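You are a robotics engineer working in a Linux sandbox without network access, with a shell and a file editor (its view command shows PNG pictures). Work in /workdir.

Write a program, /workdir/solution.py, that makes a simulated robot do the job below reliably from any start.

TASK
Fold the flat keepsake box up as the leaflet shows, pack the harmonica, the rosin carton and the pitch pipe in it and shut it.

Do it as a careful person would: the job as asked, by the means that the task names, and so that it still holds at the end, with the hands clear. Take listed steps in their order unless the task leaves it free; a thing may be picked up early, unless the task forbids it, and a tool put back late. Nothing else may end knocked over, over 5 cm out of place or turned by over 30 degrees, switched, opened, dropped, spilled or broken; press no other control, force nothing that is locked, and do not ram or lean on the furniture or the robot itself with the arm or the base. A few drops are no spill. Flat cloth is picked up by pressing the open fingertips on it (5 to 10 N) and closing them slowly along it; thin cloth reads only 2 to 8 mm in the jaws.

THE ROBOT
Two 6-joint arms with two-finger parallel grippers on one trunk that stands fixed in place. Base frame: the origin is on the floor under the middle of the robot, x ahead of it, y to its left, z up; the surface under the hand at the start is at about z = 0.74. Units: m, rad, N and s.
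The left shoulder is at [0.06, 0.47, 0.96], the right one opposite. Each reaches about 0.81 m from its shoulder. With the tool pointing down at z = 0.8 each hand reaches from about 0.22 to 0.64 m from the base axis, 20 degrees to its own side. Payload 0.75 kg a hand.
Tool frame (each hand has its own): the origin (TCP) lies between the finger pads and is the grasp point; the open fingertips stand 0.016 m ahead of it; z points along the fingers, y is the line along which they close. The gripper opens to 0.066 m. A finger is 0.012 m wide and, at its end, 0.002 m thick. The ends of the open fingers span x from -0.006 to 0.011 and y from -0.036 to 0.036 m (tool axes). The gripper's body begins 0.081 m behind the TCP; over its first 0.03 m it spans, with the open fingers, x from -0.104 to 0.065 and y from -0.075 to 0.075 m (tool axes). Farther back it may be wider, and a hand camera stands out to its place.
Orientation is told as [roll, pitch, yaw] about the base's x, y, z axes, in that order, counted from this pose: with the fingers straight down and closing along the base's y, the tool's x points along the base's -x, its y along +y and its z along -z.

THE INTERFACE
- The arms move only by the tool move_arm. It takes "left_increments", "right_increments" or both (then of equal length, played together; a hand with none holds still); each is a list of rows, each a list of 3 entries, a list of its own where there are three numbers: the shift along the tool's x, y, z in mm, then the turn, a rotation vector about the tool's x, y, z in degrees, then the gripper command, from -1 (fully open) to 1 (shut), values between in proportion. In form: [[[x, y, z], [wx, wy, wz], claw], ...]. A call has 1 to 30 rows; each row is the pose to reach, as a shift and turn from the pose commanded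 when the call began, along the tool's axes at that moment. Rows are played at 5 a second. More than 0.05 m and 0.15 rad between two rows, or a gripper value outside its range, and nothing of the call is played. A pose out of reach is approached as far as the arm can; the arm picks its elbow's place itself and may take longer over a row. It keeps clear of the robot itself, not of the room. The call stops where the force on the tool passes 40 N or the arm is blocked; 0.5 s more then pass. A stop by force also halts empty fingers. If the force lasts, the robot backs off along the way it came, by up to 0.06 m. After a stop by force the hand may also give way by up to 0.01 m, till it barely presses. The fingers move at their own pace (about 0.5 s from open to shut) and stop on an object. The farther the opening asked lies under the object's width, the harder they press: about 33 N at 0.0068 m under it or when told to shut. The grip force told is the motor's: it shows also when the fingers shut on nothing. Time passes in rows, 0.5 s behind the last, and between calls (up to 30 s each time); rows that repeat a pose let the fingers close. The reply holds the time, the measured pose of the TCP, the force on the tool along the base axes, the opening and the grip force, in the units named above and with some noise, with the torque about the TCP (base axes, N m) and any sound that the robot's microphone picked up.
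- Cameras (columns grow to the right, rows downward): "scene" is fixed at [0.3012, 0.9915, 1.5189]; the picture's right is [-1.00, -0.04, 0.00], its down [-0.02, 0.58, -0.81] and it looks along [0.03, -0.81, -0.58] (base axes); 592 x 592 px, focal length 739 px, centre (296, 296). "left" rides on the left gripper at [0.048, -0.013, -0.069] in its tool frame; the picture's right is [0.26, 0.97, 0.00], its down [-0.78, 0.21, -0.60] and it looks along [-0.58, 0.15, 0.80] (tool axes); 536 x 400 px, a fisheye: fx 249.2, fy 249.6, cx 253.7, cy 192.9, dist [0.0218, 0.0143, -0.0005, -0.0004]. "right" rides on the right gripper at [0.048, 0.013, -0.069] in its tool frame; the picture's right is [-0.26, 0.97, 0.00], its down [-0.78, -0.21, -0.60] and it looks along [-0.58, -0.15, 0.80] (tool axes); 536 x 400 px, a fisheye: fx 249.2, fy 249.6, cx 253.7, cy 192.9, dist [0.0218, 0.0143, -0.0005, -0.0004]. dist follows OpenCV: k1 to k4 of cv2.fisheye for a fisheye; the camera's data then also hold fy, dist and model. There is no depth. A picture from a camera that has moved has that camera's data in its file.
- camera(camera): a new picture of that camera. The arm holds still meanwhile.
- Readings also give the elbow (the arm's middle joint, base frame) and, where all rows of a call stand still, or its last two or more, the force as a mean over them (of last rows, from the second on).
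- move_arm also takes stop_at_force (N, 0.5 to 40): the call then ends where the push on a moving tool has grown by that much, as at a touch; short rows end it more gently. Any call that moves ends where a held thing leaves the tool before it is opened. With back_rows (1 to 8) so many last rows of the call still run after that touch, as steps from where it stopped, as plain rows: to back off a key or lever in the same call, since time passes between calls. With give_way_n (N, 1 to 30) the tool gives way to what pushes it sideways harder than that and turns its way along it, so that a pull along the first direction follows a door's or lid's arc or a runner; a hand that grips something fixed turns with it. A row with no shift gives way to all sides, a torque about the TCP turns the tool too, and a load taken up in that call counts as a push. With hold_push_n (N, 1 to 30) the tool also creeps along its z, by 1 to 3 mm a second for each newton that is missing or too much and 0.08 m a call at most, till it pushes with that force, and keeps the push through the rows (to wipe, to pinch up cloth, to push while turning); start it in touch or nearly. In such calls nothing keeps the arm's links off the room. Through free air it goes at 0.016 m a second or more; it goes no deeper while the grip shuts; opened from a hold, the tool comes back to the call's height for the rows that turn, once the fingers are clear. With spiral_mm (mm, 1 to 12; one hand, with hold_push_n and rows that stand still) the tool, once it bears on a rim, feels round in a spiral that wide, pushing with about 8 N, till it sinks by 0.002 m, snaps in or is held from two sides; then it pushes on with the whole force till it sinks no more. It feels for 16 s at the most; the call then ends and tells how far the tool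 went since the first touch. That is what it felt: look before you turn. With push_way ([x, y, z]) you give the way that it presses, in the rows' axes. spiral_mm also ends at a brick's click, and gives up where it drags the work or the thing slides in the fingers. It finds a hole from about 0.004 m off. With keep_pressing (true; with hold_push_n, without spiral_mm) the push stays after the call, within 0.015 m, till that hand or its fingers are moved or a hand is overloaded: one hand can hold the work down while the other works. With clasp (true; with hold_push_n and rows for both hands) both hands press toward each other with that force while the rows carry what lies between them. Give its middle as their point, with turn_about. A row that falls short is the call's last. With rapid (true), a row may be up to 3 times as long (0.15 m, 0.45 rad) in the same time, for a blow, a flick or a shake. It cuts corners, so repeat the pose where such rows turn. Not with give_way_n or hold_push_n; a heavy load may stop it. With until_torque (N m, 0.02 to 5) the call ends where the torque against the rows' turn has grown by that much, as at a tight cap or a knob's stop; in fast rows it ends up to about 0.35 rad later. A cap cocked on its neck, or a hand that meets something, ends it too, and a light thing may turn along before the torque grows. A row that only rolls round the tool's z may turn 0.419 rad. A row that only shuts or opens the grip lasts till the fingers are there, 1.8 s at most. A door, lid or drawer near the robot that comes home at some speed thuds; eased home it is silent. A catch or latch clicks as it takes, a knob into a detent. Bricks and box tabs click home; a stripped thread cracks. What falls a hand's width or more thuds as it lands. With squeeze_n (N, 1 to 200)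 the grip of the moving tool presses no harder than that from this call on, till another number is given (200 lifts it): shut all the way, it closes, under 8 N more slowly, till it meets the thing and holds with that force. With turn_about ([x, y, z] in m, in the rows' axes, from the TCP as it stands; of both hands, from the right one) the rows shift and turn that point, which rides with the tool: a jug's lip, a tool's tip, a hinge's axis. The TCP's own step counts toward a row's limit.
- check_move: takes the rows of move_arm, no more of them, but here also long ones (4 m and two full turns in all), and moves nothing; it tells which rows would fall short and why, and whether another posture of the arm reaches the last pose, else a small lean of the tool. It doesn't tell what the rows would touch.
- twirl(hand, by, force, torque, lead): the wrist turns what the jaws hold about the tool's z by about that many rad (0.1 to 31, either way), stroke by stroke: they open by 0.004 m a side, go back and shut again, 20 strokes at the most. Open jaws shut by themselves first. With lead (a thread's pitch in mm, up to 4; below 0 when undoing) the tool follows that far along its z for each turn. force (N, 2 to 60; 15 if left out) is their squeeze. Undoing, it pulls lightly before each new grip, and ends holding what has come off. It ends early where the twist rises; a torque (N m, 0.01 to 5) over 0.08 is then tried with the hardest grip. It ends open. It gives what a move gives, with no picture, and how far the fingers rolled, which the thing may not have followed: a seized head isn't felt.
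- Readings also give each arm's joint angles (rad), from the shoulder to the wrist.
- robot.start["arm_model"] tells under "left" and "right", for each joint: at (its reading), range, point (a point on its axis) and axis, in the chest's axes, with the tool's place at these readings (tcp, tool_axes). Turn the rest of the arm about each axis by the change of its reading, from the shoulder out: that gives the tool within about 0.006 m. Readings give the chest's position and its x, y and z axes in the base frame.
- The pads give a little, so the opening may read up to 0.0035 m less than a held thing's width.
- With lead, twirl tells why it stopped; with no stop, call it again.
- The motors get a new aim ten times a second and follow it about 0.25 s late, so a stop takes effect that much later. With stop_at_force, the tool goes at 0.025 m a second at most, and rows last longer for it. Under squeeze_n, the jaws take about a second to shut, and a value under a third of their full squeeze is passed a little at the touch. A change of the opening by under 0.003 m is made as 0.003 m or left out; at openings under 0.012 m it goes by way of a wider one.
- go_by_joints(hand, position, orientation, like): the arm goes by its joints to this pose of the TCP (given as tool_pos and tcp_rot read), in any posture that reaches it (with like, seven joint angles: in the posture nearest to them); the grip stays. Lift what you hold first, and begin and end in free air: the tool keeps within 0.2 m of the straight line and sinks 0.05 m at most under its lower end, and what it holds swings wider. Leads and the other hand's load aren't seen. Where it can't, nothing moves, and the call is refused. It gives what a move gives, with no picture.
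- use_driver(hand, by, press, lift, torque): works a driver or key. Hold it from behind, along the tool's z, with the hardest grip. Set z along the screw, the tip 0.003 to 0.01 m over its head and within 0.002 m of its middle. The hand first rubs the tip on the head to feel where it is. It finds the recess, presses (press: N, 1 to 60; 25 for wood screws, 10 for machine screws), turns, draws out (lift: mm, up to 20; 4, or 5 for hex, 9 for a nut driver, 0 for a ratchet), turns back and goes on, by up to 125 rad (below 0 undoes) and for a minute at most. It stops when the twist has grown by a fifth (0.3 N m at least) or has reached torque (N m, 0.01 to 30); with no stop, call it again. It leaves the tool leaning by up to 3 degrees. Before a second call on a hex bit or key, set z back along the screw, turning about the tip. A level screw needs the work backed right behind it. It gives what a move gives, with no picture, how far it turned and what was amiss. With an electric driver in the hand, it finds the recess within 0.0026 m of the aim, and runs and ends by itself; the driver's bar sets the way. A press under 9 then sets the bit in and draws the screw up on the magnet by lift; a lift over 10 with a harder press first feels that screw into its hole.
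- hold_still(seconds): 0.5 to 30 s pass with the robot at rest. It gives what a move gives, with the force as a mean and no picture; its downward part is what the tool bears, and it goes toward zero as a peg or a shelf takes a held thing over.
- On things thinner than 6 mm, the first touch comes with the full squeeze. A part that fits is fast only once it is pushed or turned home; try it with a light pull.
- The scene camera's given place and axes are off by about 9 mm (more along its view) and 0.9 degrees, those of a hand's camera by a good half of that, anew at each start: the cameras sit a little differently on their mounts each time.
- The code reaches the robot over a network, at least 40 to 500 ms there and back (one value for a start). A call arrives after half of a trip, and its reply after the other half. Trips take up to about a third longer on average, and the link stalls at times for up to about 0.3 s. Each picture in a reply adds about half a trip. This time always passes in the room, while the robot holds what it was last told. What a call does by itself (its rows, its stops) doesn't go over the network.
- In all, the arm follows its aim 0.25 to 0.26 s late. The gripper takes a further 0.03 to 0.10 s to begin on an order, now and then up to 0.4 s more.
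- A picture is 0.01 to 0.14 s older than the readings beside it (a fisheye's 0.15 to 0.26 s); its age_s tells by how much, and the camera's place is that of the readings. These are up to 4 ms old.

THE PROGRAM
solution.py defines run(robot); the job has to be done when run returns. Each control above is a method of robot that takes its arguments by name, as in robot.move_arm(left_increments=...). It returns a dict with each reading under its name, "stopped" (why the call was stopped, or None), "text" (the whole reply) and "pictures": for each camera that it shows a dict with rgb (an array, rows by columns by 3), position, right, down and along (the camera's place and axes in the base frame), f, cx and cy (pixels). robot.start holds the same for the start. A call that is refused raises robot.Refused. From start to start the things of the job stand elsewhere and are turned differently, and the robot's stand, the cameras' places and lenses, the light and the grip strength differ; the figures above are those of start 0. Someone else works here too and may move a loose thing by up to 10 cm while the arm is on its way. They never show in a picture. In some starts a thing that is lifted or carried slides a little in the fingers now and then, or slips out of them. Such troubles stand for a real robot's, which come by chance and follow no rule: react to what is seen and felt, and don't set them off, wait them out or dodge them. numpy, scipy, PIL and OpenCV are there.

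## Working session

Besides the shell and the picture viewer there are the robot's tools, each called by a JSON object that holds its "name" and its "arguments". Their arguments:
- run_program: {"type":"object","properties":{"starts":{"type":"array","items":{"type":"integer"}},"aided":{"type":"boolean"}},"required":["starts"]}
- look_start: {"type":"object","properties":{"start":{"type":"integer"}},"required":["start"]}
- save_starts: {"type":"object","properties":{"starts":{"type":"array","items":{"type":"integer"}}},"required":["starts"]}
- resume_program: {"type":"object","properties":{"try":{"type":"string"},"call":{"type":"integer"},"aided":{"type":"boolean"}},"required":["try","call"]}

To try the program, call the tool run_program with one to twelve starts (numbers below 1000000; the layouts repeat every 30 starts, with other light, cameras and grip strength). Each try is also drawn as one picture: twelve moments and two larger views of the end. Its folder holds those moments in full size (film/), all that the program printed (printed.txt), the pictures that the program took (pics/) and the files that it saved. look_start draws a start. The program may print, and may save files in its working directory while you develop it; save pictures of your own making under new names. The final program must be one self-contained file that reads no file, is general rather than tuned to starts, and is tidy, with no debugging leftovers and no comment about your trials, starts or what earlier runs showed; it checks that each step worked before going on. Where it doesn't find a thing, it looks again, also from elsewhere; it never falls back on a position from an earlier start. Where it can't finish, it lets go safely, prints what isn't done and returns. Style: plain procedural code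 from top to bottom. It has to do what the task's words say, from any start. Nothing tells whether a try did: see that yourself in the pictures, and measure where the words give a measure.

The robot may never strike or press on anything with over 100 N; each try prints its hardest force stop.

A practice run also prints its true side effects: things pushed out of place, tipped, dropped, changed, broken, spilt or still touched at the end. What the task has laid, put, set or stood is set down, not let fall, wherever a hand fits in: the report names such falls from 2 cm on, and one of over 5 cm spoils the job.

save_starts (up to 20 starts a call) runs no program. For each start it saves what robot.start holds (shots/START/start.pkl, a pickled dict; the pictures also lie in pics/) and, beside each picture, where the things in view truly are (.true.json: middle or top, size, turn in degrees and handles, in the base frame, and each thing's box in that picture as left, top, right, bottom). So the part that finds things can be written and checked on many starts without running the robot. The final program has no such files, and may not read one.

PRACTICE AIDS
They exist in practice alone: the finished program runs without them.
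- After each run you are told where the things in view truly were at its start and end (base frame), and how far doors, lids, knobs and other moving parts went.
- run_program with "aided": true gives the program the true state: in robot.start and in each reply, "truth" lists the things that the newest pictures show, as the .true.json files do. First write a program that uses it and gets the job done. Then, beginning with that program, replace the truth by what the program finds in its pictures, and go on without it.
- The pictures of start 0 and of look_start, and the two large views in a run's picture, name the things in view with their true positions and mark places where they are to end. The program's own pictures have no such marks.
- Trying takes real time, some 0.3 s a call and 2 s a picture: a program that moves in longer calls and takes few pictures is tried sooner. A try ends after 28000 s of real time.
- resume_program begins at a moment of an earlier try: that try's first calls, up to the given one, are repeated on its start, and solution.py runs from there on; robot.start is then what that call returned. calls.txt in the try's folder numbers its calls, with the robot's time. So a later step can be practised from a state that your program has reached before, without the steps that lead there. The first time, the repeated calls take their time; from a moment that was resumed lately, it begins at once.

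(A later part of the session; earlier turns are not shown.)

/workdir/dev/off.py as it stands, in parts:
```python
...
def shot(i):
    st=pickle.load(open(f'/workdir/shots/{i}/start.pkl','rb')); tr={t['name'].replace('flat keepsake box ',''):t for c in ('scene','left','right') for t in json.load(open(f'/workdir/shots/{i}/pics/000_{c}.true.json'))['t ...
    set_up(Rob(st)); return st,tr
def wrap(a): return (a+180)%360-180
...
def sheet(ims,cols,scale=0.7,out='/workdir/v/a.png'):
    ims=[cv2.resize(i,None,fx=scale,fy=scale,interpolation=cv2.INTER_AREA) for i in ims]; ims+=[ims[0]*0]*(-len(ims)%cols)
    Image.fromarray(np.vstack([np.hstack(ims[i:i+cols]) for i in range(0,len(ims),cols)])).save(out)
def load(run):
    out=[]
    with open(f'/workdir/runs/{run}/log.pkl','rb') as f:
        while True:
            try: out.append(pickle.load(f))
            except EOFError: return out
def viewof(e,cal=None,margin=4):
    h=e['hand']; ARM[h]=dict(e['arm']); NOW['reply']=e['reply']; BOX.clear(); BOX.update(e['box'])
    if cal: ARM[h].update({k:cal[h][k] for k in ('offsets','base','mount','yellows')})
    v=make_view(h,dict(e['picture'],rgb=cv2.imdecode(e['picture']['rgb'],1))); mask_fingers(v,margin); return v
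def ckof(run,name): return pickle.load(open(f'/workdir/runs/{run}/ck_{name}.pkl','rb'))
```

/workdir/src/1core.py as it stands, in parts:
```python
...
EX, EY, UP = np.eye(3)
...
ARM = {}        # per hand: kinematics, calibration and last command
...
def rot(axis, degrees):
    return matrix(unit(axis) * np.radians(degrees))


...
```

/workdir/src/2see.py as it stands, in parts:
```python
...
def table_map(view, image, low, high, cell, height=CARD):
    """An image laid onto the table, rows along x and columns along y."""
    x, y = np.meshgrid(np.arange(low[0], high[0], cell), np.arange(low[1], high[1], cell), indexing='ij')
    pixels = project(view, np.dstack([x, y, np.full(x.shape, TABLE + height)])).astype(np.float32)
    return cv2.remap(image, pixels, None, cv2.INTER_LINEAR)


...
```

```bash
cd /workdir; cat > /tmp/t6.py <<'E'
exec(open('/workdir/dev/off.py').read())
big=[]
for s_ in (1,5,9,21,24,27):
    run='064_start%d'%s_; L=[e for e in load(run) if e['tag']=='items']; st,tr=shot(s_); B=ckof(run,'cal')[1]; b=tr['flat keepsake box']; dth=B['pose'][2]-wrap(b['yaw']-180)
    seen=set()
    for e in L:
        v=viewof(e); lo=np.array([0.2,-0.1]); im=table_map(v,v['rgb'],lo,(0.72,0.48),0.001,0.018); fr=table_map(v,ARM['left']['free'],lo,(0.72,0.48),0.001,0.018)>0.99
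        lg=np.log(im+8); F=np.dstack([lg[...,0]-lg[...,1],lg[...,1]-lg[...,2],lg[...,1]]); t=np.median(F[fr],0); out='%d table %s'%(s_,t)
        for n in ('harmonica','rosin carton','pitch pipe','flat keepsake box front wall'[18:]):
            if n in seen or n not in tr: continue
            c=B['pose'][:2]+rot(UP,dth)[:2,:2]@(np.array(tr[n]['centre'][:2])-b['centre'][:2]); i,j=((c-lo)*1000).astype(int)
            if j>60 and i>55 and fr[i-30:i+30,j-30:j+30].all():
                seen.add(n); out+=' | %s %s'%(n[:4],np.median(F[i-9:i+9,j-9:j+9].reshape(-1,3),0)-t)
                if n!='front wall': big.append(np.uint8(np.clip(im[i-55:i+55,j-55:j+55]*1.3,0,255)))
        if '|' in out: print(out)
sheet(big,6,2.2)
E
python3 /tmp/t6.py
```

```text
1 table [0.22 0.2  4.55] | harm [-0.21 -0.03  0.53] | pitc [ 0.6  -0.08 -0.16] | fron [-0.06  0.14  0.66]
5 table [0.24 0.22 4.29] | harm [-0.18  0.    0.52] | rosi [-0.38  0.22  0.49] | pitc [ 0.6  -0.07 -0.05] | fron [-0.02  0.19  0.62]
9 table [0.24 0.2  4.33] | harm [-0.2  -0.03  0.52] | pitc [ 0.62 -0.09 -0.06]
9 table [0.23 0.19 4.31] | rosi [-0.41  0.23  0.46]
21 table [0.23 0.19 4.56] | pitc [ 0.64 -0.08 -0.14]
21 table [0.24 0.19 4.33] | harm [-0.2  -0.03  0.58]
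21 table [0.23 0.19 4.45] | rosi [-0.39  0.16  0.54]
24 table [0.22 0.21 4.42] | rosi [-0.41  0.2   0.34] | pitc [ 0.6  -0.06 -0.16]
24 table [0.22 0.21 4.43] | harm [-0.19  0.01  0.49]
27 table [0.21 0.19 4.37] | harm [-0.22 -0.06  0.82] | pitc [ 0.71 -0.06 -0.19]
27 table [0.21 0.19 4.43] | rosi [-0.42  0.2   0.52]
```

View /workdir/v/a.png

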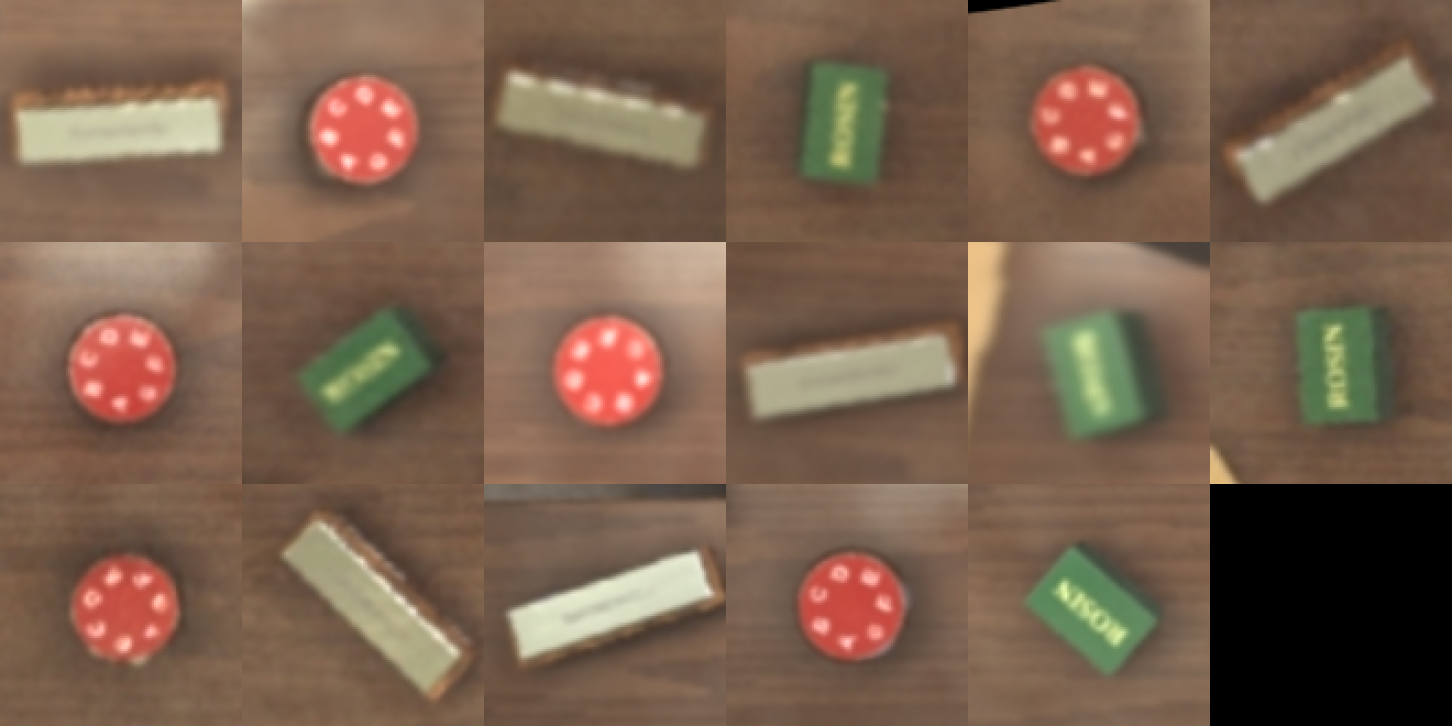

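```bash
cd /workdir; ls -la . src dev; cat src/1core.py
```

```text
.:
total 80
drwxr-xr-x 10 agent agent  4096 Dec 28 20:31 .
drwxr-xr-x 22 root  root   4096 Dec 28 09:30 ..
drwxr-xr-x  2 agent agent  4096 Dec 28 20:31 __pycache__
drwxr-xr-x  2 agent agent  4096 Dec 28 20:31 dev
drwxr-xr-x  2 agent agent  4096 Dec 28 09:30 pics
drwxr-xr-x 70 agent agent  4096 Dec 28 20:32 runs
drwxr-xr-x 32 agent agent  4096 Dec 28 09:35 shots
-rw-r--r--  1 agent agent 39466 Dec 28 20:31 solution.py
drwxr-xr-x  2 agent agent  4096 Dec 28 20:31 src
drwxr-xr-x  3 agent agent  4096 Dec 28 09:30 start0
drwxr-xr-x  2 agent agent  4096 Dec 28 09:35 v

dev:
total 3808
drwxr-xr-x  2 agent agent    4096 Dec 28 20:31 .
drwxr-xr-x 10 agent agent    4096 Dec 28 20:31 ..
-rw-r--r--  1 agent agent 3660128 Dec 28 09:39 avg.npy
-rw-r--r--  1 agent agent    6676 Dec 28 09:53 calib.py
-rw-r--r--  1 agent agent   38596 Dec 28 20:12 calres.pkl
-rw-r--r--  1 agent agent     795 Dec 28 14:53 chain.py
-rw-r--r--  1 agent agent    2263 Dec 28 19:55 dry.py
-rw-r--r--  1 agent agent     547 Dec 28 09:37 e1.py
-rw-r--r--  1 agent agent    1508 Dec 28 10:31 e10.py
-rw-r--r--  1 agent agent    2438 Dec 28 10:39 e11.py
-rw-r--r--  1 agent agent     239 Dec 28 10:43 e12.py
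-rw-r--r--  1 agent agent     391 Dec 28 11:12 e13.py
-rw-r--r--  1 agent agent     378 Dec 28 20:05 e14.py
-rw-r--r--  1 agent agent     992 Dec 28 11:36 e15.py
-rw-r--r--  1 agent agent    1467 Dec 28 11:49 e16.py
-rw-r--r--  1 agent agent    2423 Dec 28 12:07 e17.py
-rw-r--r--  1 agent agent    2241 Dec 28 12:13 e18.py
-rw-r--r--  1 agent agent    2332 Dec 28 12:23 e19.py
-rw-r--r--  1 agent agent    1433 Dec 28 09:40 e2.py
-rw-r--r--  1 agent agent    2615 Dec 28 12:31 e20.py
-rw-r--r--  1 agent agent    2248 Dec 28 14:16 e21.py
-rw-r--r--  1 agent agent    1215 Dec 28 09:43 e3.py
-rw-r--r--  1 agent agent    1369 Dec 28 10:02 e4.py
-rw-r--r--  1 agent agent     702 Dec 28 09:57 e5.py
-rw-r--r--  1 agent agent    1853 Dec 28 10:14 e6.py
-rw-r--r--  1 agent agent    1599 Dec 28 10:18 e7.py
-rw-r--r--  1 agent agent    2398 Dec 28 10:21 e8.py
-rw-r--r--  1 agent agent    1105 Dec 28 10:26 e9.py
-rw-r--r--  1 agent agent    2491 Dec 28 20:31 fake.py
-rw-r--r--  1 agent agent    4005 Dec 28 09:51 finger.py
-rw-r--r--  1 agent agent    1196 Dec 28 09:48 kin.py
-rw-r--r--  1 agent agent    1665 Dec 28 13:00 layouts.py
-rw-r--r--  1 agent agent    2757 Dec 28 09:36 lib0.py
-rw-r--r--  1 agent agent    3258 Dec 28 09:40 lib1.py
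-rw-r--r--  1 agent agent    8178 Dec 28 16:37 lib2.py
-rwxr-xr-x  1 agent agent     166 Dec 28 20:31 mk.sh
-rw-r--r--  1 agent agent     754 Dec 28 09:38 mont.py
-rw-r--r--  1 agent agent    1935 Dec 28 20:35 off.py
-rw-r--r--  1 agent agent    3396 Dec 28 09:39 outline.py
-rw-r--r--  1 agent agent    1115 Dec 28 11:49 plot.py
-rw-r--r--  1 agent agent   20431 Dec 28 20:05 prim.py
-rw-r--r--  1 agent agent     802 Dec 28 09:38 rect.py
-rw-r--r--  1 agent agent    2369 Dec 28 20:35 tail.py
-rw-r--r--  1 agent agent     710 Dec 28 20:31 x1.py

src:
total 48
drwxr-xr-x  2 agent agent  4096 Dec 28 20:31 .
drwxr-xr-x 10 agent agent  4096 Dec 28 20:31 ..
-rw-r--r--  1 agent agent 15813 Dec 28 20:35 1core.py
-rw-r--r--  1 agent agent 13710 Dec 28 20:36 2see.py
-rw-r--r--  1 agent agent  7505 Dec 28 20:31 3cal.py
"""Fold the keepsake box, pack the harmonica, the rosin carton and the pitch pipe, and shut it.

Box frame: u runs across the box away from the robot, v toward its front wall, z up from the table.
Lengths are in m, forces in N, joint angles in rad and all other angles in degrees.
"""
import re

import cv2
import numpy as np
from scipy.ndimage import map_coordinates
from scipy.spatial.transform import Rotation

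TABLE = 0.74
CARD = 0.003
EX, EY, UP = np.eye(3)
ZERO = np.zeros(3)
HANDS = ('left', 'right')
FINGERS_DOWN = np.diag([-1.0, 1.0, -1.0])
OPEN = 0.066
TIP = np.array([0.0037, 0, 0.016])      # between the fingertips, in tool axes
WRIST = 0.2                             # from the wrist to the TCP
REACH = 0.588                           # from the shoulder to the wrist
JOINTS = [0, 1, 3, 4, 5, 6]
FRICTION = np.array([2.0, 12.6, 7.0, 3.0, 3.5, 3.5]) / 1000     # how far a joint trails its aim
SAG = np.array([0, 35, 18, 40, 10, 0]) / 1000                   # per m of lever under gravity
STIFFNESS = np.array([86, 340, 290, 22, 75, 20.0])              # N m / rad

NOW = {}        # the robot and its newest reply
ARM = {}        # per hand: kinematics, calibration and last command
BOX = {}        # 'pose' (x, y, turn) and 'folds' (angle of each panel)


# ---------------------------------------------------------------- geometry

def sin(degrees):
    return np.sin(np.radians(degrees))


def cos(degrees):
    return np.cos(np.radians(degrees))


def norm(vector):
    return np.linalg.norm(vector)


def unit(vector):
    return vector / np.linalg.norm(vector, axis=-1, keepdims=True)


def matrix(rotvec):
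    return cv2.Rodrigues(np.array(rotvec, float))[0]


def rotvec(R):
    return Rotation.from_matrix(R).as_rotvec()


def rot(axis, degrees):
    return matrix(unit(axis) * np.radians(degrees))


def down(closing):
    """The tool pointing straight down, its fingers closing along a level direction."""
    return np.array([np.cross(closing, -UP), closing, -UP]).T


def between(a, b, share):
    return a[0] + (b[0] - a[0]) * share, matrix(rotvec(b[1] @ a[1].T) * share) @ a[1]


def steps(a, b, step, turn):
    """How many rows of at most that step and turn lead from one pose to another."""
    return int(max(norm(b[0] - a[0]) / step, norm(rotvec(b[1] @ a[1].T)) / turn)) + 1


def adjust(residuals, x, spread, scale, rounds=2):
    """Robust least squares with a prior of that spread round zero; gives x and its uncertainty."""
    for _ in range(rounds):
        r = residuals(x)
        J = np.array([residuals(x + 1e-4 * step) - r for step in np.diag(spread)]).T / 1e-4
        weight = 0.25 / (scale ** 2 + r ** 2)
        covariance = np.linalg.inv(J.T @ (J * weight[:, None]) + np.eye(len(x)))
        x = x - spread * (covariance @ (J.T @ (weight * r) + x / spread))
    return x, spread * np.sqrt(np.diag(covariance))


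# ---------------------------------------------------------------- the arms

def forward(hand, q):
    """TCP position, tool axes and Jacobian at these joint angles."""
    arm = ARM[hand]
    R, shift, axes, points = np.eye(3), ZERO, [], []
    for axis, point, angle in zip(arm['axes'], arm['points'], q - arm['at']):
        axes.append(R @ axis)
        points.append(R @ point + shift)
        turn = matrix(axis * angle)
        shift, R = shift + R @ (point - turn @ point), R @ turn
    p = R @ arm['tcp'] + shift
    return p, R @ arm['tool'], np.vstack([np.cross(axes, p - points).T, np.transpose(axes)])


def inverse(hand, p, R, q):
    """Joint angles near q for a pose, and whether the arm can take them."""
    for _ in range(40):
        here, axes, J = forward(hand, q)
        error = np.r_[p - here, rotvec(R @ axes.T)]
        if abs(error).max() < 1e-5:
            break
        step = np.linalg.solve(J.T @ J + 1e-6 * np.eye(6), J.T @ error)
        q = q + step * min(1, 0.3 / abs(step).max())
    low, high = ARM[hand]['range'].T
    return q, abs(error).max() < 1e-4 and (q > low + 0.03).all() and (q < high - 0.03).all() and q[2] > 0.4


def posture(hand, p, R):
    """Joint angles with the wrist unflipped for a true TCP pose, or None."""
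    arm = ARM[hand]
    to_wrist, at_rest = p - WRIST * R[:, 2] - arm['shoulder'], arm['tcp'] - arm['shoulder']
    if norm(to_wrist) > REACH + 0.008:
        return None
    swing = arm['at'][0] + np.arctan2(at_rest[1], at_rest[0]) - np.arctan2(to_wrist[1], to_wrist[0])
    for roll in (0, 2, -2):
        q = inverse(hand, p - arm['base'], R, np.array([swing, 0.5, 1.3, 0, 1.3, roll]))[0]
        q[5] = (q[5] + np.pi) % (2 * np.pi) - np.pi
        q, good = inverse(hand, p - arm['base'], R, q)
        if good and q[4] > 0.1 and abs(q[3]) < 2:
            return q
    return None


def clear_of_trunk(p, R):
    corners = [(x, y, z) for x, side, z in ((0.028, 0.075, -0.1), (-0.028, 0.075, -0.1), (-0.104, 0.024, -0.12),
                                            (0.065, 0.03, -0.08), (0, 0.03, -0.25)) for y in (side, -side)]
    return (p[0] + corners @ R[0]).min() > 0.18


def reachable(hand, poses):
    """Whether the fingertips can go through these poses one after the other."""
    arm = ARM[hand]
    poses = [(pose[0] - pose[1] @ TIP, pose[1]) for pose in poses]
    q = posture(hand, *poses[0])
    for p, R in poses:
        if q is None or not clear_of_trunk(p, R) or norm(p - WRIST * R[:, 2] - arm['shoulder']) > REACH + 0.008:
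            return False
        q, good = inverse(hand, p - arm['base'], R, q)
        if not good or abs(q[5] - arm['offsets'][5]) > 2.95:
            return False
    return True


def read_pose(hand):
    reply = NOW['reply']
    turn = Rotation.from_euler('xyz', reply[hand + '_tcp_rot']).as_matrix()
    return np.array(reply[hand + '_tool_pos'], float), turn @ FINGERS_DOWN


def true_pose(hand):
    arm = ARM[hand]
    p, R, _ = forward(hand, arm['q'] + arm['offsets'])
    return p + arm['base'], R


def finger(side, opening):
    """The tip of one finger, in tool axes."""
    return TIP + EY * side * opening / 2


def where(hand, tip=TIP):
    p, R = true_pose(hand)
    return p + R @ tip


def width(hand):
    return NOW['reply'][hand + '_grip_width']


def force(hand):
    return np.array(NOW['reply'][hand + '_ft_force'])


def set_up(robot):
    NOW.update(robot=robot, reply=robot.start)
    chest = np.array(robot.start['chest position'])
    for hand in HANDS:
        model = robot.start['arm_model'][hand]
        picture = robot.start['pictures'][hand]
        p, R = read_pose(hand)
        points = np.array(model['point'])[JOINTS] + chest
        arm = ARM[hand] = dict(
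            at=np.array(model['at'])[JOINTS], range=np.array(model['range'])[JOINTS], points=points,
            axes=unit(np.array(model['axis'])[JOINTS]), shoulder=points[1], tcp=model['tcp'] + chest,
            tool=Rotation.from_matrix(np.transpose(model['tool_axes'])).as_matrix(),
            offsets=np.zeros(6), base=ZERO, bias=np.zeros(6), lag=np.zeros(6), strain=np.zeros(6),
            command=(p + 0.007 * UP, FINGERS_DOWN), opening=OPEN, carrying=False,
            mount=(R.T @ (picture['position'] - p),
                   R.T @ np.c_[picture['right'], picture['down'], picture['along']]))
        arm['q'] = arm['wanted'] = inverse(hand, p, R, arm['at'])[0]
        arm['aim'] = true_pose(hand)


# ---------------------------------------------------------------- moving

def row(point, R, opening, push=ZERO, tip=TIP):
    """One step of a move: that tip at that point, pushing with that force."""
    return point - R @ tip, R, opening, push, tip


def commands(hand, rows):
    """The poses to command so that the soft joints bring the tool where the rows want it."""
    arm = ARM[hand]
    q, lag, result = arm['wanted'], arm['lag'], []
    for p, R, opening, push, tip in rows:
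        goal, good = inverse(hand, p - arm['base'], R, q + arm['offsets'])
        if not good:
            raise RuntimeError(f'the {hand} hand cannot reach {np.round(p, 3)}')
        goal = goal - arm['offsets']
        lag, q = np.clip(lag + (goal - q) / 0.0007, -1, 1), goal
        J = forward(hand, q)[2]
        strain = (J[:3].T @ push + J[3:].T @ np.cross(R @ tip, push)) / STIFFNESS
        lag, arm['strain'] = np.clip(lag + (strain - arm['strain']) / 0.002, -1, 1), strain
        if push[2] < 0:     # in touch, the lead given against friction would add to the push
            extra = np.linalg.solve(J.T, STIFFNESS * lag * FRICTION)[2] * min(1, -push[2] / 10)
            strain = strain - (J[2] + np.cross(R @ tip, UP) @ J[3:]) * extra / STIFFNESS
        pose = forward(hand, q + strain + lag * FRICTION + SAG * J[2] + arm['bias'])[:2]
        result.append(pose + (dict(opening=opening, wanted=q, lag=lag, aim=(p, R)),))
    return result


def subdivide(plans):
    """Split the commands of both hands alike where a step is too long for one row."""
    last = {hand: ARM[hand]['command'] for hand in plans}
    result = {hand: [] for hand in plans}
    for i in range(max(map(len, plans.values()))):
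        goal = {hand: plan[min(i, len(plan) - 1)] for hand, plan in plans.items()}
        count = max(steps(last[hand], goal[hand], 0.045, 0.14) for hand in plans)
        for hand in plans:
            result[hand] += [between(last[hand], goal[hand], (k + 1) / count) + goal[hand][2:] for k in range(count)]
        last = goal
    return result


def play(moves, free=False, **options):
    """Play the rows of one or both hands; False if a force stopped them.

    After a move through free air, what is left of the error corrects later commands.
    """
    plans = {hand: commands(hand, rows) for hand, rows in moves.items()}
    while all(plans.values()):
        plans = subdivide(plans)
        increments = {}
        for hand, plan in plans.items():
            p0, R0 = ARM[hand]['command']
            increments[hand + '_increments'] = [
                [(R0.T @ (p - p0) * 1000).tolist(), np.degrees(rotvec(R0.T @ R)).tolist(),
                 float(np.clip(1 - 2 * state['opening'] / OPEN, -1, 1))] for p, R, state in plan[:30]]
        reply = NOW['reply'] = NOW['robot'].move_arm(**increments, **options)
        for hand in HANDS:
            ARM[hand]['q'] = inverse(hand, *read_pose(hand), np.array(reply[hand + '_joint angles'])[JOINTS])[0]
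        short = re.search(r'out of reach.*?row (\d+)', reply['text'])
        done = int(short.group(1)) if short else 30
        for hand, plan in plans.items():
            arm = ARM[hand]
            p, R, state = plan[:done][-1]
            arm.update(state, command=(p, R))
            if reply['stopped']:
                arm.update(command=read_pose(hand), wanted=arm['q'], aim=true_pose(hand))
            elif f'{hand} hand out of reach' in reply['text']:
                arm.update(wanted=arm['q'], aim=true_pose(hand))
                arm['command'] = commands(hand, [arm['aim'] + (0, ZERO, TIP)])[0][:2]
        if reply['stopped']:
            if 'held thing' not in reply['stopped'] or any(ARM[hand]['carrying'] for hand in plans):
                return False
            done = max(1, int(re.search(r'row (\d+)', reply['stopped']).group(1)) - 1)
        plans = {hand: plan[done:] for hand, plan in plans.items()}
    if free:
        for hand in moves:
            arm = ARM[hand]
            arm['bias'] = arm['bias'] + 0.8 * np.where(abs(arm['lag']) > 0.99, arm['wanted'] - arm['q'], 0)
            arm['wanted'] = arm['q']
    return True


def path(hand, poses, step=0.025, tip=TIP, push=ZERO):
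    """Rows along straight lines through poses (point, axes, opening); None keeps what was."""
    arm = ARM[hand]
    here, opening, rows = (arm['aim'][0] + arm['aim'][1] @ tip, arm['aim'][1]), arm['opening'], []
    for point, R, asked in poses:
        goal = np.array(point, float), here[1] if R is None else R
        opening = opening if asked is None else asked
        count = steps(here, goal, step, 0.1)
        rows += [row(*between(here, goal, (k + 1) / count), opening, push, tip) for k in range(count)]
        here = goal
    return rows


def go(hand, point, R=None, opening=None, step=0.025, tip=TIP, free=False):
    return play({hand: path(hand, [(point, R, opening)], step, tip)}, free)


def stay(hand, opening=None, count=2, push=ZERO, free=False, **options):
    arm = ARM[hand]
    opening = arm['opening'] if opening is None else opening
    return play({hand: [arm['aim'] + (opening, push, TIP)] * count}, free, **options)


def arrive(hand, point, R=None, opening=None, step=0.025, tip=TIP):
    """Go to a pose in free air and take out what is left of the error."""
    return go(hand, point, R, opening, step, tip, True) and stay(hand, free=True)


def press(hand, newtons):
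    arm = ARM[hand]
    return play({hand: [arm['aim'] + (arm['opening'], -UP * newtons * k / 4, TIP) for k in (1, 2, 3, 4)]})


def bear(hand, rows, target=27, **options):
    """Play rows while pressing down, and steer that press toward the target; True once it is near."""
    arm = ARM[hand]
    rows = [(p, R, opening, push - UP * arm['press'], tip) for p, R, opening, push, tip in rows]
    if play({hand: rows}, **options):
        change = np.clip(0.7 * min(target - force(hand)[2], 34 - norm(force(hand))), -7, 7)
    else:
        change, arm['overloaded'] = -5, True
    arm['press'] = np.clip(arm['press'] + change, 5, 50)
    return abs(target - force(hand)[2]) < 4


def within_reach(hand, step):
    """The same row, drawn level toward the shoulder as far as the arm's length asks."""
    p, R = step[:2]
    to_wrist = p - WRIST * R[:, 2] - ARM[hand]['shoulder']
    level = to_wrist * [1, 1, 0]
    excess = norm(level) - np.sqrt(max(REACH ** 2 - to_wrist[2] ** 2, 0.01))
    return (p - unit(level) * max(excess, 0),) + step[1:]


def lift(hand, height, opening=None):
    """Leave a touch gently and rise by that much."""
    start = where(hand)
    rows = path(hand, [(start + 0.008 * UP, None, opening)], 0.003)
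    rows += [within_reach(hand, row(start + z * UP, *rows[-1][1:3]))
             for z in np.linspace(0.008, height, int(height / 0.025) + 2)[1:]]
    return play({hand: rows})


def travel(hand, point, R, opening=None, tip=TIP, clear=0.09):
    """Rise to a clear height over the table, swing over by the joints and come down to a pose."""
    arm = ARM[hand]
    opening = arm['opening'] if opening is None else opening
    here, point = where(hand, tip), np.array(point, float)
    floor = TABLE + clear
    rows = path(hand, [(np.r_[here[:2], max(here[2], floor)], None, None)], tip=tip)
    rows = [within_reach(hand, step) for step in rows]
    top = np.r_[point[:2], max(point[2], floor)]
    first = inverse(hand, rows[-1][0] - arm['base'], rows[-1][1], arm['wanted'] + arm['offsets'])[0]
    last = posture(hand, *within_reach(hand, row(top, R, opening, tip=tip))[:2])
    if last is None:
        raise RuntimeError(f'the {hand} hand cannot get over {np.round(point, 3)}')
    count = int(abs((last - first) * [1.5, 1.5, 1.5, 1, 1, 1]).max() / 0.12) + 1
    for k in range(count):
        p, axes, _ = forward(hand, first + (last - first) * (k + 1) / count)
        p = p + arm['base']
        p[2] = max(p[2], floor - (axes @ tip)[2])
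        while k < count - 1 and not clear_of_trunk(p, axes):
            p[0] += 0.004
        rows.append(within_reach(hand, (p, axes, opening, ZERO, tip)))
    count = int((top[2] - point[2]) / 0.025) + 1
    rows += [within_reach(hand, row(top + (point - top) * (k + 1) / count, R, opening, tip=tip)) for k in range(count)]
    if not play({hand: rows}, True) and not arm['carrying']:
        raise RuntimeError(f'the {hand} hand met something on its way')


def park(hand, clear=0.2):
    side = 1 if hand == 'left' else -1
    travel(hand, [0.3, 0.3 * side if side > 0 else -0.42, TABLE + max(clear, 0.24)], FINGERS_DOWN, OPEN, clear=clear)
```

```bash
cd /workdir; cat src/2see.py
```

```text
# ---------------------------------------------------------------- the box as hinged panels

SIDES = {1: 'far', -1: 'near'}
ENDS = {1: 'front', -1: 'back'}


def mirrored(half):
    return half + [(-u, v) for u, v in half[::-1]]


def list_panels():
    """Each panel's parent, a point on its hinge, the way out from the hinge, and its flat outline."""
    panels = {
        'floor': (None, (0, 0), (0, 1), mirrored([(0.0915, -0.0965), (0.0915, 0.0967)])),
        'front wall': ('floor', (0, 0.0967), (0, 1), mirrored([(0.093, 0.0967), (0.093, 0.1477)])),
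        'wall top': ('front wall', (0, 0.1477), (0, 1), mirrored([(0.0895, 0.1477), (0.0895, 0.1544)])),
        'inner wall': ('wall top', (0, 0.1544), (0, 1), mirrored(
            [(0.0895, 0.1544), (0.0864, 0.2036), (0.0676, 0.2036), (0.0676, 0.2076), (0.034, 0.2076), (0.034, 0.2036)])),
        'back wall': ('floor', (0, -0.0965), (0, -1), mirrored([(0.093, -0.0965), (0.093, -0.1475)])),
        'lid': ('back wall', (0, -0.1475), (0, -1), mirrored([(0.087, -0.1475), (0.087, -0.33)])),
        'flap': ('lid', (0, -0.33), (0, -1), mirrored([(0.08, -0.33), (0.0695, -0.372)]))}
    wall = np.array([(0.0915, -0.0932), (0.143, -0.0932), (0.143, 0.0932), (0.0915, 0.0932)])
    ear = np.array([(0.0945, 0.0932), (0.141, 0.0932), (0.141, 0.135), (0.132, 0.1525), (0.0945, 0.1525)])
    wing = np.array([(0.087, -0.154), (0.108, -0.165), (0.12, -0.18), (0.1295, -0.2), (0.1295, -0.307),
                     (0.087, -0.3225)])
    for su, side in SIDES.items():
        panels[side + ' side'] = ('floor', (su * 0.0915, 0), (su, 0), wall * [su, 1])
        panels[side + ' wing'] = ('lid', (su * 0.087, 0), (su, 0), wing * [su, 1])
        for sv, end in ENDS.items():
            panels[f'{side} {end} ear'] = (side + ' side', (0, sv * 0.0932), (0, sv), ear * [su, sv])
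    return panels


def list_rim():
    """Points round all panels: panel number, flat place, direction of the edge, distance from a corner."""
    rim = []
    for number, (_, _, _, outline) in enumerate(PANELS.values()):
        corners = np.c_[outline, np.full(len(outline), CARD / 2)]
        for a, b in zip(corners, np.roll(corners, -1, 0)):
            length = norm(b - a)
            for share in np.linspace(0, 1, int(length / 0.005) + 2)[:-1]:
                rim.append((number, a + (b - a) * share, unit(b - a), length * min(share, 1 - share)))
    return [np.array(column) for column in zip(*rim)]


PANELS = list_panels()
RIM_PANEL, RIM_PLACE, RIM_ALONG, RIM_FROM_CORNER = list_rim()


def placed(pose, folds, flat, panel):
    """Where points of the flat layout, each on its numbered panel, are on the folded box."""
    frames = {None: (rot(UP, pose[2]), np.r_[pose[:2], TABLE])}
    for name, (parent, hinge, out, _) in PANELS.items():
        R, shift = frames[parent]
        hinge, turn = np.array([*hinge, CARD / 2]), matrix(np.radians(folds[name]) * np.array([out[1], -out[0], 0]))
        frames[name] = R @ turn, shift + R @ (hinge - turn @ hinge)
    turns, shifts = (np.array([frames[name][k] for name in PANELS])[panel] for k in (0, 1))
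    return np.einsum('nij,nj->ni', turns, flat) + shifts


def box_axes():
    return rot(UP, BOX['pose'][2]).T[:2]


def at(u, v, z):
    return np.r_[BOX['pose'][:2], TABLE] + rot(UP, BOX['pose'][2]) @ [u, v, z]


# ---------------------------------------------------------------- pictures

SHADE = 0.205       # nearer than this x the trunk shades or hides the table


def project(view, points):
    x, y, z = np.moveaxis((points - view['eye']) @ view['axes'], -1, 0)
    r = np.hypot(x, y) + 1e-12
    angle = np.arctan2(r, z)
    k, square = view['dist'], angle ** 2
    angle = angle * (1 + square * (k[0] + square * (k[1] + square * (k[2] + square * k[3]))))
    return np.stack([view['cx'] + view['f'] * angle * x / r, view['cy'] + view['fy'] * angle * y / r], -1)


def sample(image, pixels):
    return map_coordinates(image, [pixels[..., 1], pixels[..., 0]], order=1)


def nudged(view, change):
    return dict(view, eye=view['eye'] + change[:3], axes=matrix(change[3:6]) @ view['axes'])


def make_view(hand, picture):
    """A hand's picture with its camera's place and a map of how yellow, as card is, each pixel looks."""
    p, R = true_pose(hand)
    eye, axes = ARM[hand]['mount']
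    rgb = picture['rgb'].astype(np.float32)
    soft = cv2.GaussianBlur(rgb, (0, 0), 1.2) + 8
    return dict(picture, hand=hand, q=ARM[hand]['q'], opening=width(hand), eye=p + R @ eye, axes=R @ axes,
                rgb=cv2.GaussianBlur(rgb, (0, 0), 0.7), yellow=np.log(soft[..., 1] / soft[..., 2]))


def take_view(hand):
    stay(hand)
    return make_view(hand, NOW['robot'].camera(camera=hand)['pictures'][hand])


def mask_fingers(view, margin):
    """Note which pixels of that hand's camera are free of its open fingers."""
    eye, axes = ARM[view['hand']]['mount']
    blade = [(0, 0, 16), (10, 0, 16), (10, 2, 16), (0, 2, 16), (-25, 6, -54), (20, 5, -34), (20, 24, -34),
             (-25, 33, -54), (20, 33, -54), (20, 6, -54)]
    root = [(x, y, z) for x, z in ((20, -28), (28, -33), (31, -42), (28, -52), (22, -80), (-25, -80), (-27, -50))
            for y in (5, 33)]
    rows, columns = np.indices(view['yellow'].shape)
    hidden = (np.hypot(columns - view['cx'], rows - view['cy']) > 272).astype(np.uint8)
    hidden[[0, -1]] = hidden[:, [0, -1]] = 1
    share = np.linspace(0, 1, 7)[:, None, None, None]
    for side in (-1, 1):
        for corners in (blade, root):
            corners = (np.array(corners) / 1000 + EY * OPEN / 2) * [1, side, 1]
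            points = (corners[:, None] * share + corners[None] * (1 - share)).reshape(-1, 3)
            pixels = project(dict(view, eye=eye, axes=axes), points)
            cv2.fillConvexPoly(hidden, cv2.convexHull(pixels.astype(np.int32)), 1)
    ARM[view['hand']]['free'] = 1 - cv2.dilate(hidden, np.ones((2 * margin + 1,) * 2, np.uint8)).astype(np.float32)


def card_votes(view):
    """+1 where a pixel shows card, -1 where it does not, 0 where it cannot tell."""
    arm = ARM[view['hand']]
    table, card = arm['yellows']
    return np.float32(np.clip(((view['yellow'] - table) / (card - table) - 0.45) * 5, -1, 1) * arm['free'])


def table_map(view, image, low, high, cell, height=CARD):
    """An image laid onto the table, rows along x and columns along y."""
    x, y = np.meshgrid(np.arange(low[0], high[0], cell), np.arange(low[1], high[1], cell), indexing='ij')
    pixels = project(view, np.dstack([x, y, np.full(x.shape, TABLE + height)])).astype(np.float32)
    return cv2.remap(image, pixels, None, cv2.INTER_LINEAR)


def paint(shape, faces):
    image = np.zeros(shape, np.uint8)
    for face in faces:
        for number in range(len(PANELS)):
            cv2.fillPoly(image, [np.round(face[RIM_PANEL == number] * 8).astype(np.int32)], 1, shift=3)
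    return image


def silhouette(view, pose, folds):
    faces = [project(view, placed(pose, folds, RIM_PLACE + z * UP, RIM_PANEL)) for z in (-CARD / 2, CARD / 2)]
    image = paint(view['yellow'].shape, faces + [(faces[0] + faces[1]) / 2])
    return cv2.morphologyEx(image, cv2.MORPH_CLOSE, np.ones((3, 3), np.uint8)).astype(np.float32), faces


def search_pose(view, pose, folds, radius, turns):
    """The pose within that radius and those turns whose shadow on the table covers the most card."""
    cell = 0.003
    rays = placed(pose, folds, RIM_PLACE, RIM_PANEL) - view['eye']
    drop = np.maximum(-rays[:, 2:], 0.04)
    shadow = (view['eye'] + rays * (view['eye'][2] - TABLE - CARD) / drop)[:, :2] - pose[:2]
    shadows = [np.clip(shadow @ rot(UP, turn)[:2, :2].T, -0.5, 0.5) for turn in turns]
    low, high = np.min(shadows, (0, 1)), np.max(shadows, (0, 1))
    votes = table_map(view, card_votes(view), pose[:2] + low - radius, pose[:2] + high + radius, cell)
    votes[:max(0, int((SHADE - pose[0] - low[0] + radius) / cell))] = 0
    best = (-np.inf, pose)
    for turn, outline in zip(turns, shadows):
        template = paint(((high - low) / cell).astype(int), [((outline - low) / cell)[:, ::-1]])
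        scores = cv2.matchTemplate(votes, template.astype(np.float32), cv2.TM_CCORR)
        shifts = np.dstack(np.indices(scores.shape)) * cell - radius
        scores = scores - 600 * np.linalg.norm(shifts, axis=2) - abs(turn)
        if scores.max() > best[0]:
            best = scores.max(), pose + np.r_[shifts.reshape(-1, 2)[scores.argmax()], turn]
    return best[1]


def find_edges(view, pose, folds, window):
    """The box's outline points, with the nearest step from card to no card and whether there is one."""
    image, (below, above) = silhouette(view, pose, folds)
    along = project(view, placed(pose, folds, RIM_PLACE + 0.001 * RIM_ALONG, RIM_PANEL)) - (below + above) / 2
    out = unit(along[:, ::-1] * [1, -1] + 1e-9)
    out *= np.where(sample(image, above + 5 * out) > sample(image, above - 5 * out), -1, 1)[:, None]
    top_first = ((above - below) * out).sum(1) > 0
    edge = np.where(top_first[:, None], above, below)
    free = ARM[view['hand']]['free']
    keep = (RIM_FROM_CORNER > 0.003) & (sample(image, edge - 1.5 * out) > 0.5)
    keep &= placed(pose, folds, RIM_PLACE, RIM_PANEL)[:, 0] > SHADE
    for distance in (1.7, 5):
        keep &= sample(image, edge + distance * out) < 0.3
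    for distance in (-3, 3):
        keep &= sample(free, edge + distance * out) > 0.99
    edge, out = edge[keep], out[keep]
    offsets = np.arange(-window - 4, window + 4.1, 0.5)
    lines = edge[:, None] + offsets[:, None] * out[:, None]
    votes = np.cumsum(sample(card_votes(view), lines), 1)
    step = (2 * votes[:, 8:-8] - votes[:, :-16] - votes[:, 16:]) / 16
    index = (step - 0.3 * abs(offsets[8:-8]) / window).argmax(1)
    found = step[np.arange(len(step)), index] > 0.52
    rough = edge + offsets[8 + index, None] * out
    offsets = np.arange(-4, 4.1, 0.25)
    lines = rough[:, None] + offsets[:, None] * out[:, None]
    colours = np.dstack([sample(view['rgb'][..., k], lines) for k in range(3)])
    contrast = colours[:, :6].mean(1) - colours[:, -6:].mean(1)
    profile = (colours * contrast[:, None]).sum(2)
    slope = profile[:, :-4] - profile[:, 4:]
    slope = np.maximum(slope - 0.5 * slope.max(1, keepdims=True), 0) + 1e-9
    seen = rough + (slope @ offsets[2:-2] / slope.sum(1))[:, None] * out
    flat = RIM_PLACE[keep] + top_first[keep, None] * UP * CARD / 2
    return dict(flat=flat, panel=RIM_PANEL[keep], seen=seen, out=out, found=found)


def misses(view, pose, folds, edges):
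    """By how many pixels each outline point lies off the step found for it."""
    pixels = project(view, placed(pose, folds, edges['flat'], edges['panel']))
    return ((pixels - edges['seen']) * edges['out']).sum(1) * edges['found']


def fit_box(view, pose, folds, doubts, slack=(0.001, 0.004), windows=(12, 6, 3, 3)):
    """Fit the pose and the folds that are in doubt (name: degrees) to the outline in one view."""
    spread = np.r_[[slack[0]] * 3, [slack[1]] * 3, 0.02, 0.02, 10, list(doubts.values())]

    def state(x):
        return nudged(view, x), pose + x[6:9], dict(folds, **{n: folds[n] + d for n, d in zip(doubts, x[9:])})

    x = np.zeros(len(spread))
    for window in windows:
        edges = find_edges(*state(x), window)
        x, error = adjust(lambda x: misses(*state(x), edges), x, spread, max(window / 4, 1))
    good = edges['found'] & (abs(misses(*state(x), edges)) < 2)
    return dict(zip(('view', 'pose', 'folds'), state(x)), edges=dict(edges, found=good), share=good.sum() / (len(good) + 10),
                error=error[6:9], doubts=dict(zip(doubts, error[9:])))


# ---------------------------------------------------------------- calibration on the flat blank

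FLAT = dict.fromkeys(PANELS, 0.0)


def find_blank(view, guess, radius, turns):
    """Fit the flat blank to a view whose camera is only roughly known."""
    pose = search_pose(view, guess, FLAT, radius, turns)
    return fit_box(view, pose, FLAT, {}, (0.01, 0.06), (24, 16, 10, 6, 3, 3))


def guess_yellows(view, low, high):
    """A first idea of how yellow table and card are, from a part of the table that shows both."""
    seen = table_map(view, ARM[view['hand']]['free'], low, high, 0.004) > 0.99
    ARM[view['hand']]['yellows'] = np.percentile(table_map(view, view['yellow'], low, high, 0.004)[seen], [12, 85])


def learn_yellows(fit):
    view = fit['view']
    image = silhouette(view, fit['pose'], FLAT)[0]
    free = ARM[view['hand']]['free'] > 0
    around = cv2.dilate(image, np.ones((31, 31))) > cv2.dilate(image, np.ones((7, 7)))
    ARM[view['hand']]['yellows'] = [np.median(view['yellow'][free & part]) for part in (around, image > 0)]


def point_camera(hand, eye, target, across, signs=(1, -1), clear=0.12):
    """Bring the camera as near to that place as the arm allows, the picture's long side along across."""
    arm = ARM[hand]
    home = np.array([0.35, 0.25 if hand == 'left' else -0.3, eye[2]])
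    for share in np.linspace(0, 1, 15):
        place, options = eye + (home - eye) * share, []
        for sign in signs:
            R = down(sign * across)
            gaze, wanted = R @ unit(np.array([-0.2, 0, 1])), unit(target - place)
            R = matrix(np.cross(gaze, wanted) / np.sinc(np.arccos(min(gaze @ wanted, 1)) / np.pi)) @ R
            point = place + R @ (TIP - arm['mount'][0])
            q = posture(hand, point - R @ TIP, R)
            if reachable(hand, [(point, R)]) and q[2] > 0.55:
                options.append((abs(q - arm['q']).max(), point, R))
        if options:
            return travel(hand, *min(options, key=lambda option: option[0])[1:], OPEN, clear=clear)
    raise RuntimeError(f'the {hand} camera cannot be pointed at {np.round(target, 2)}')
```

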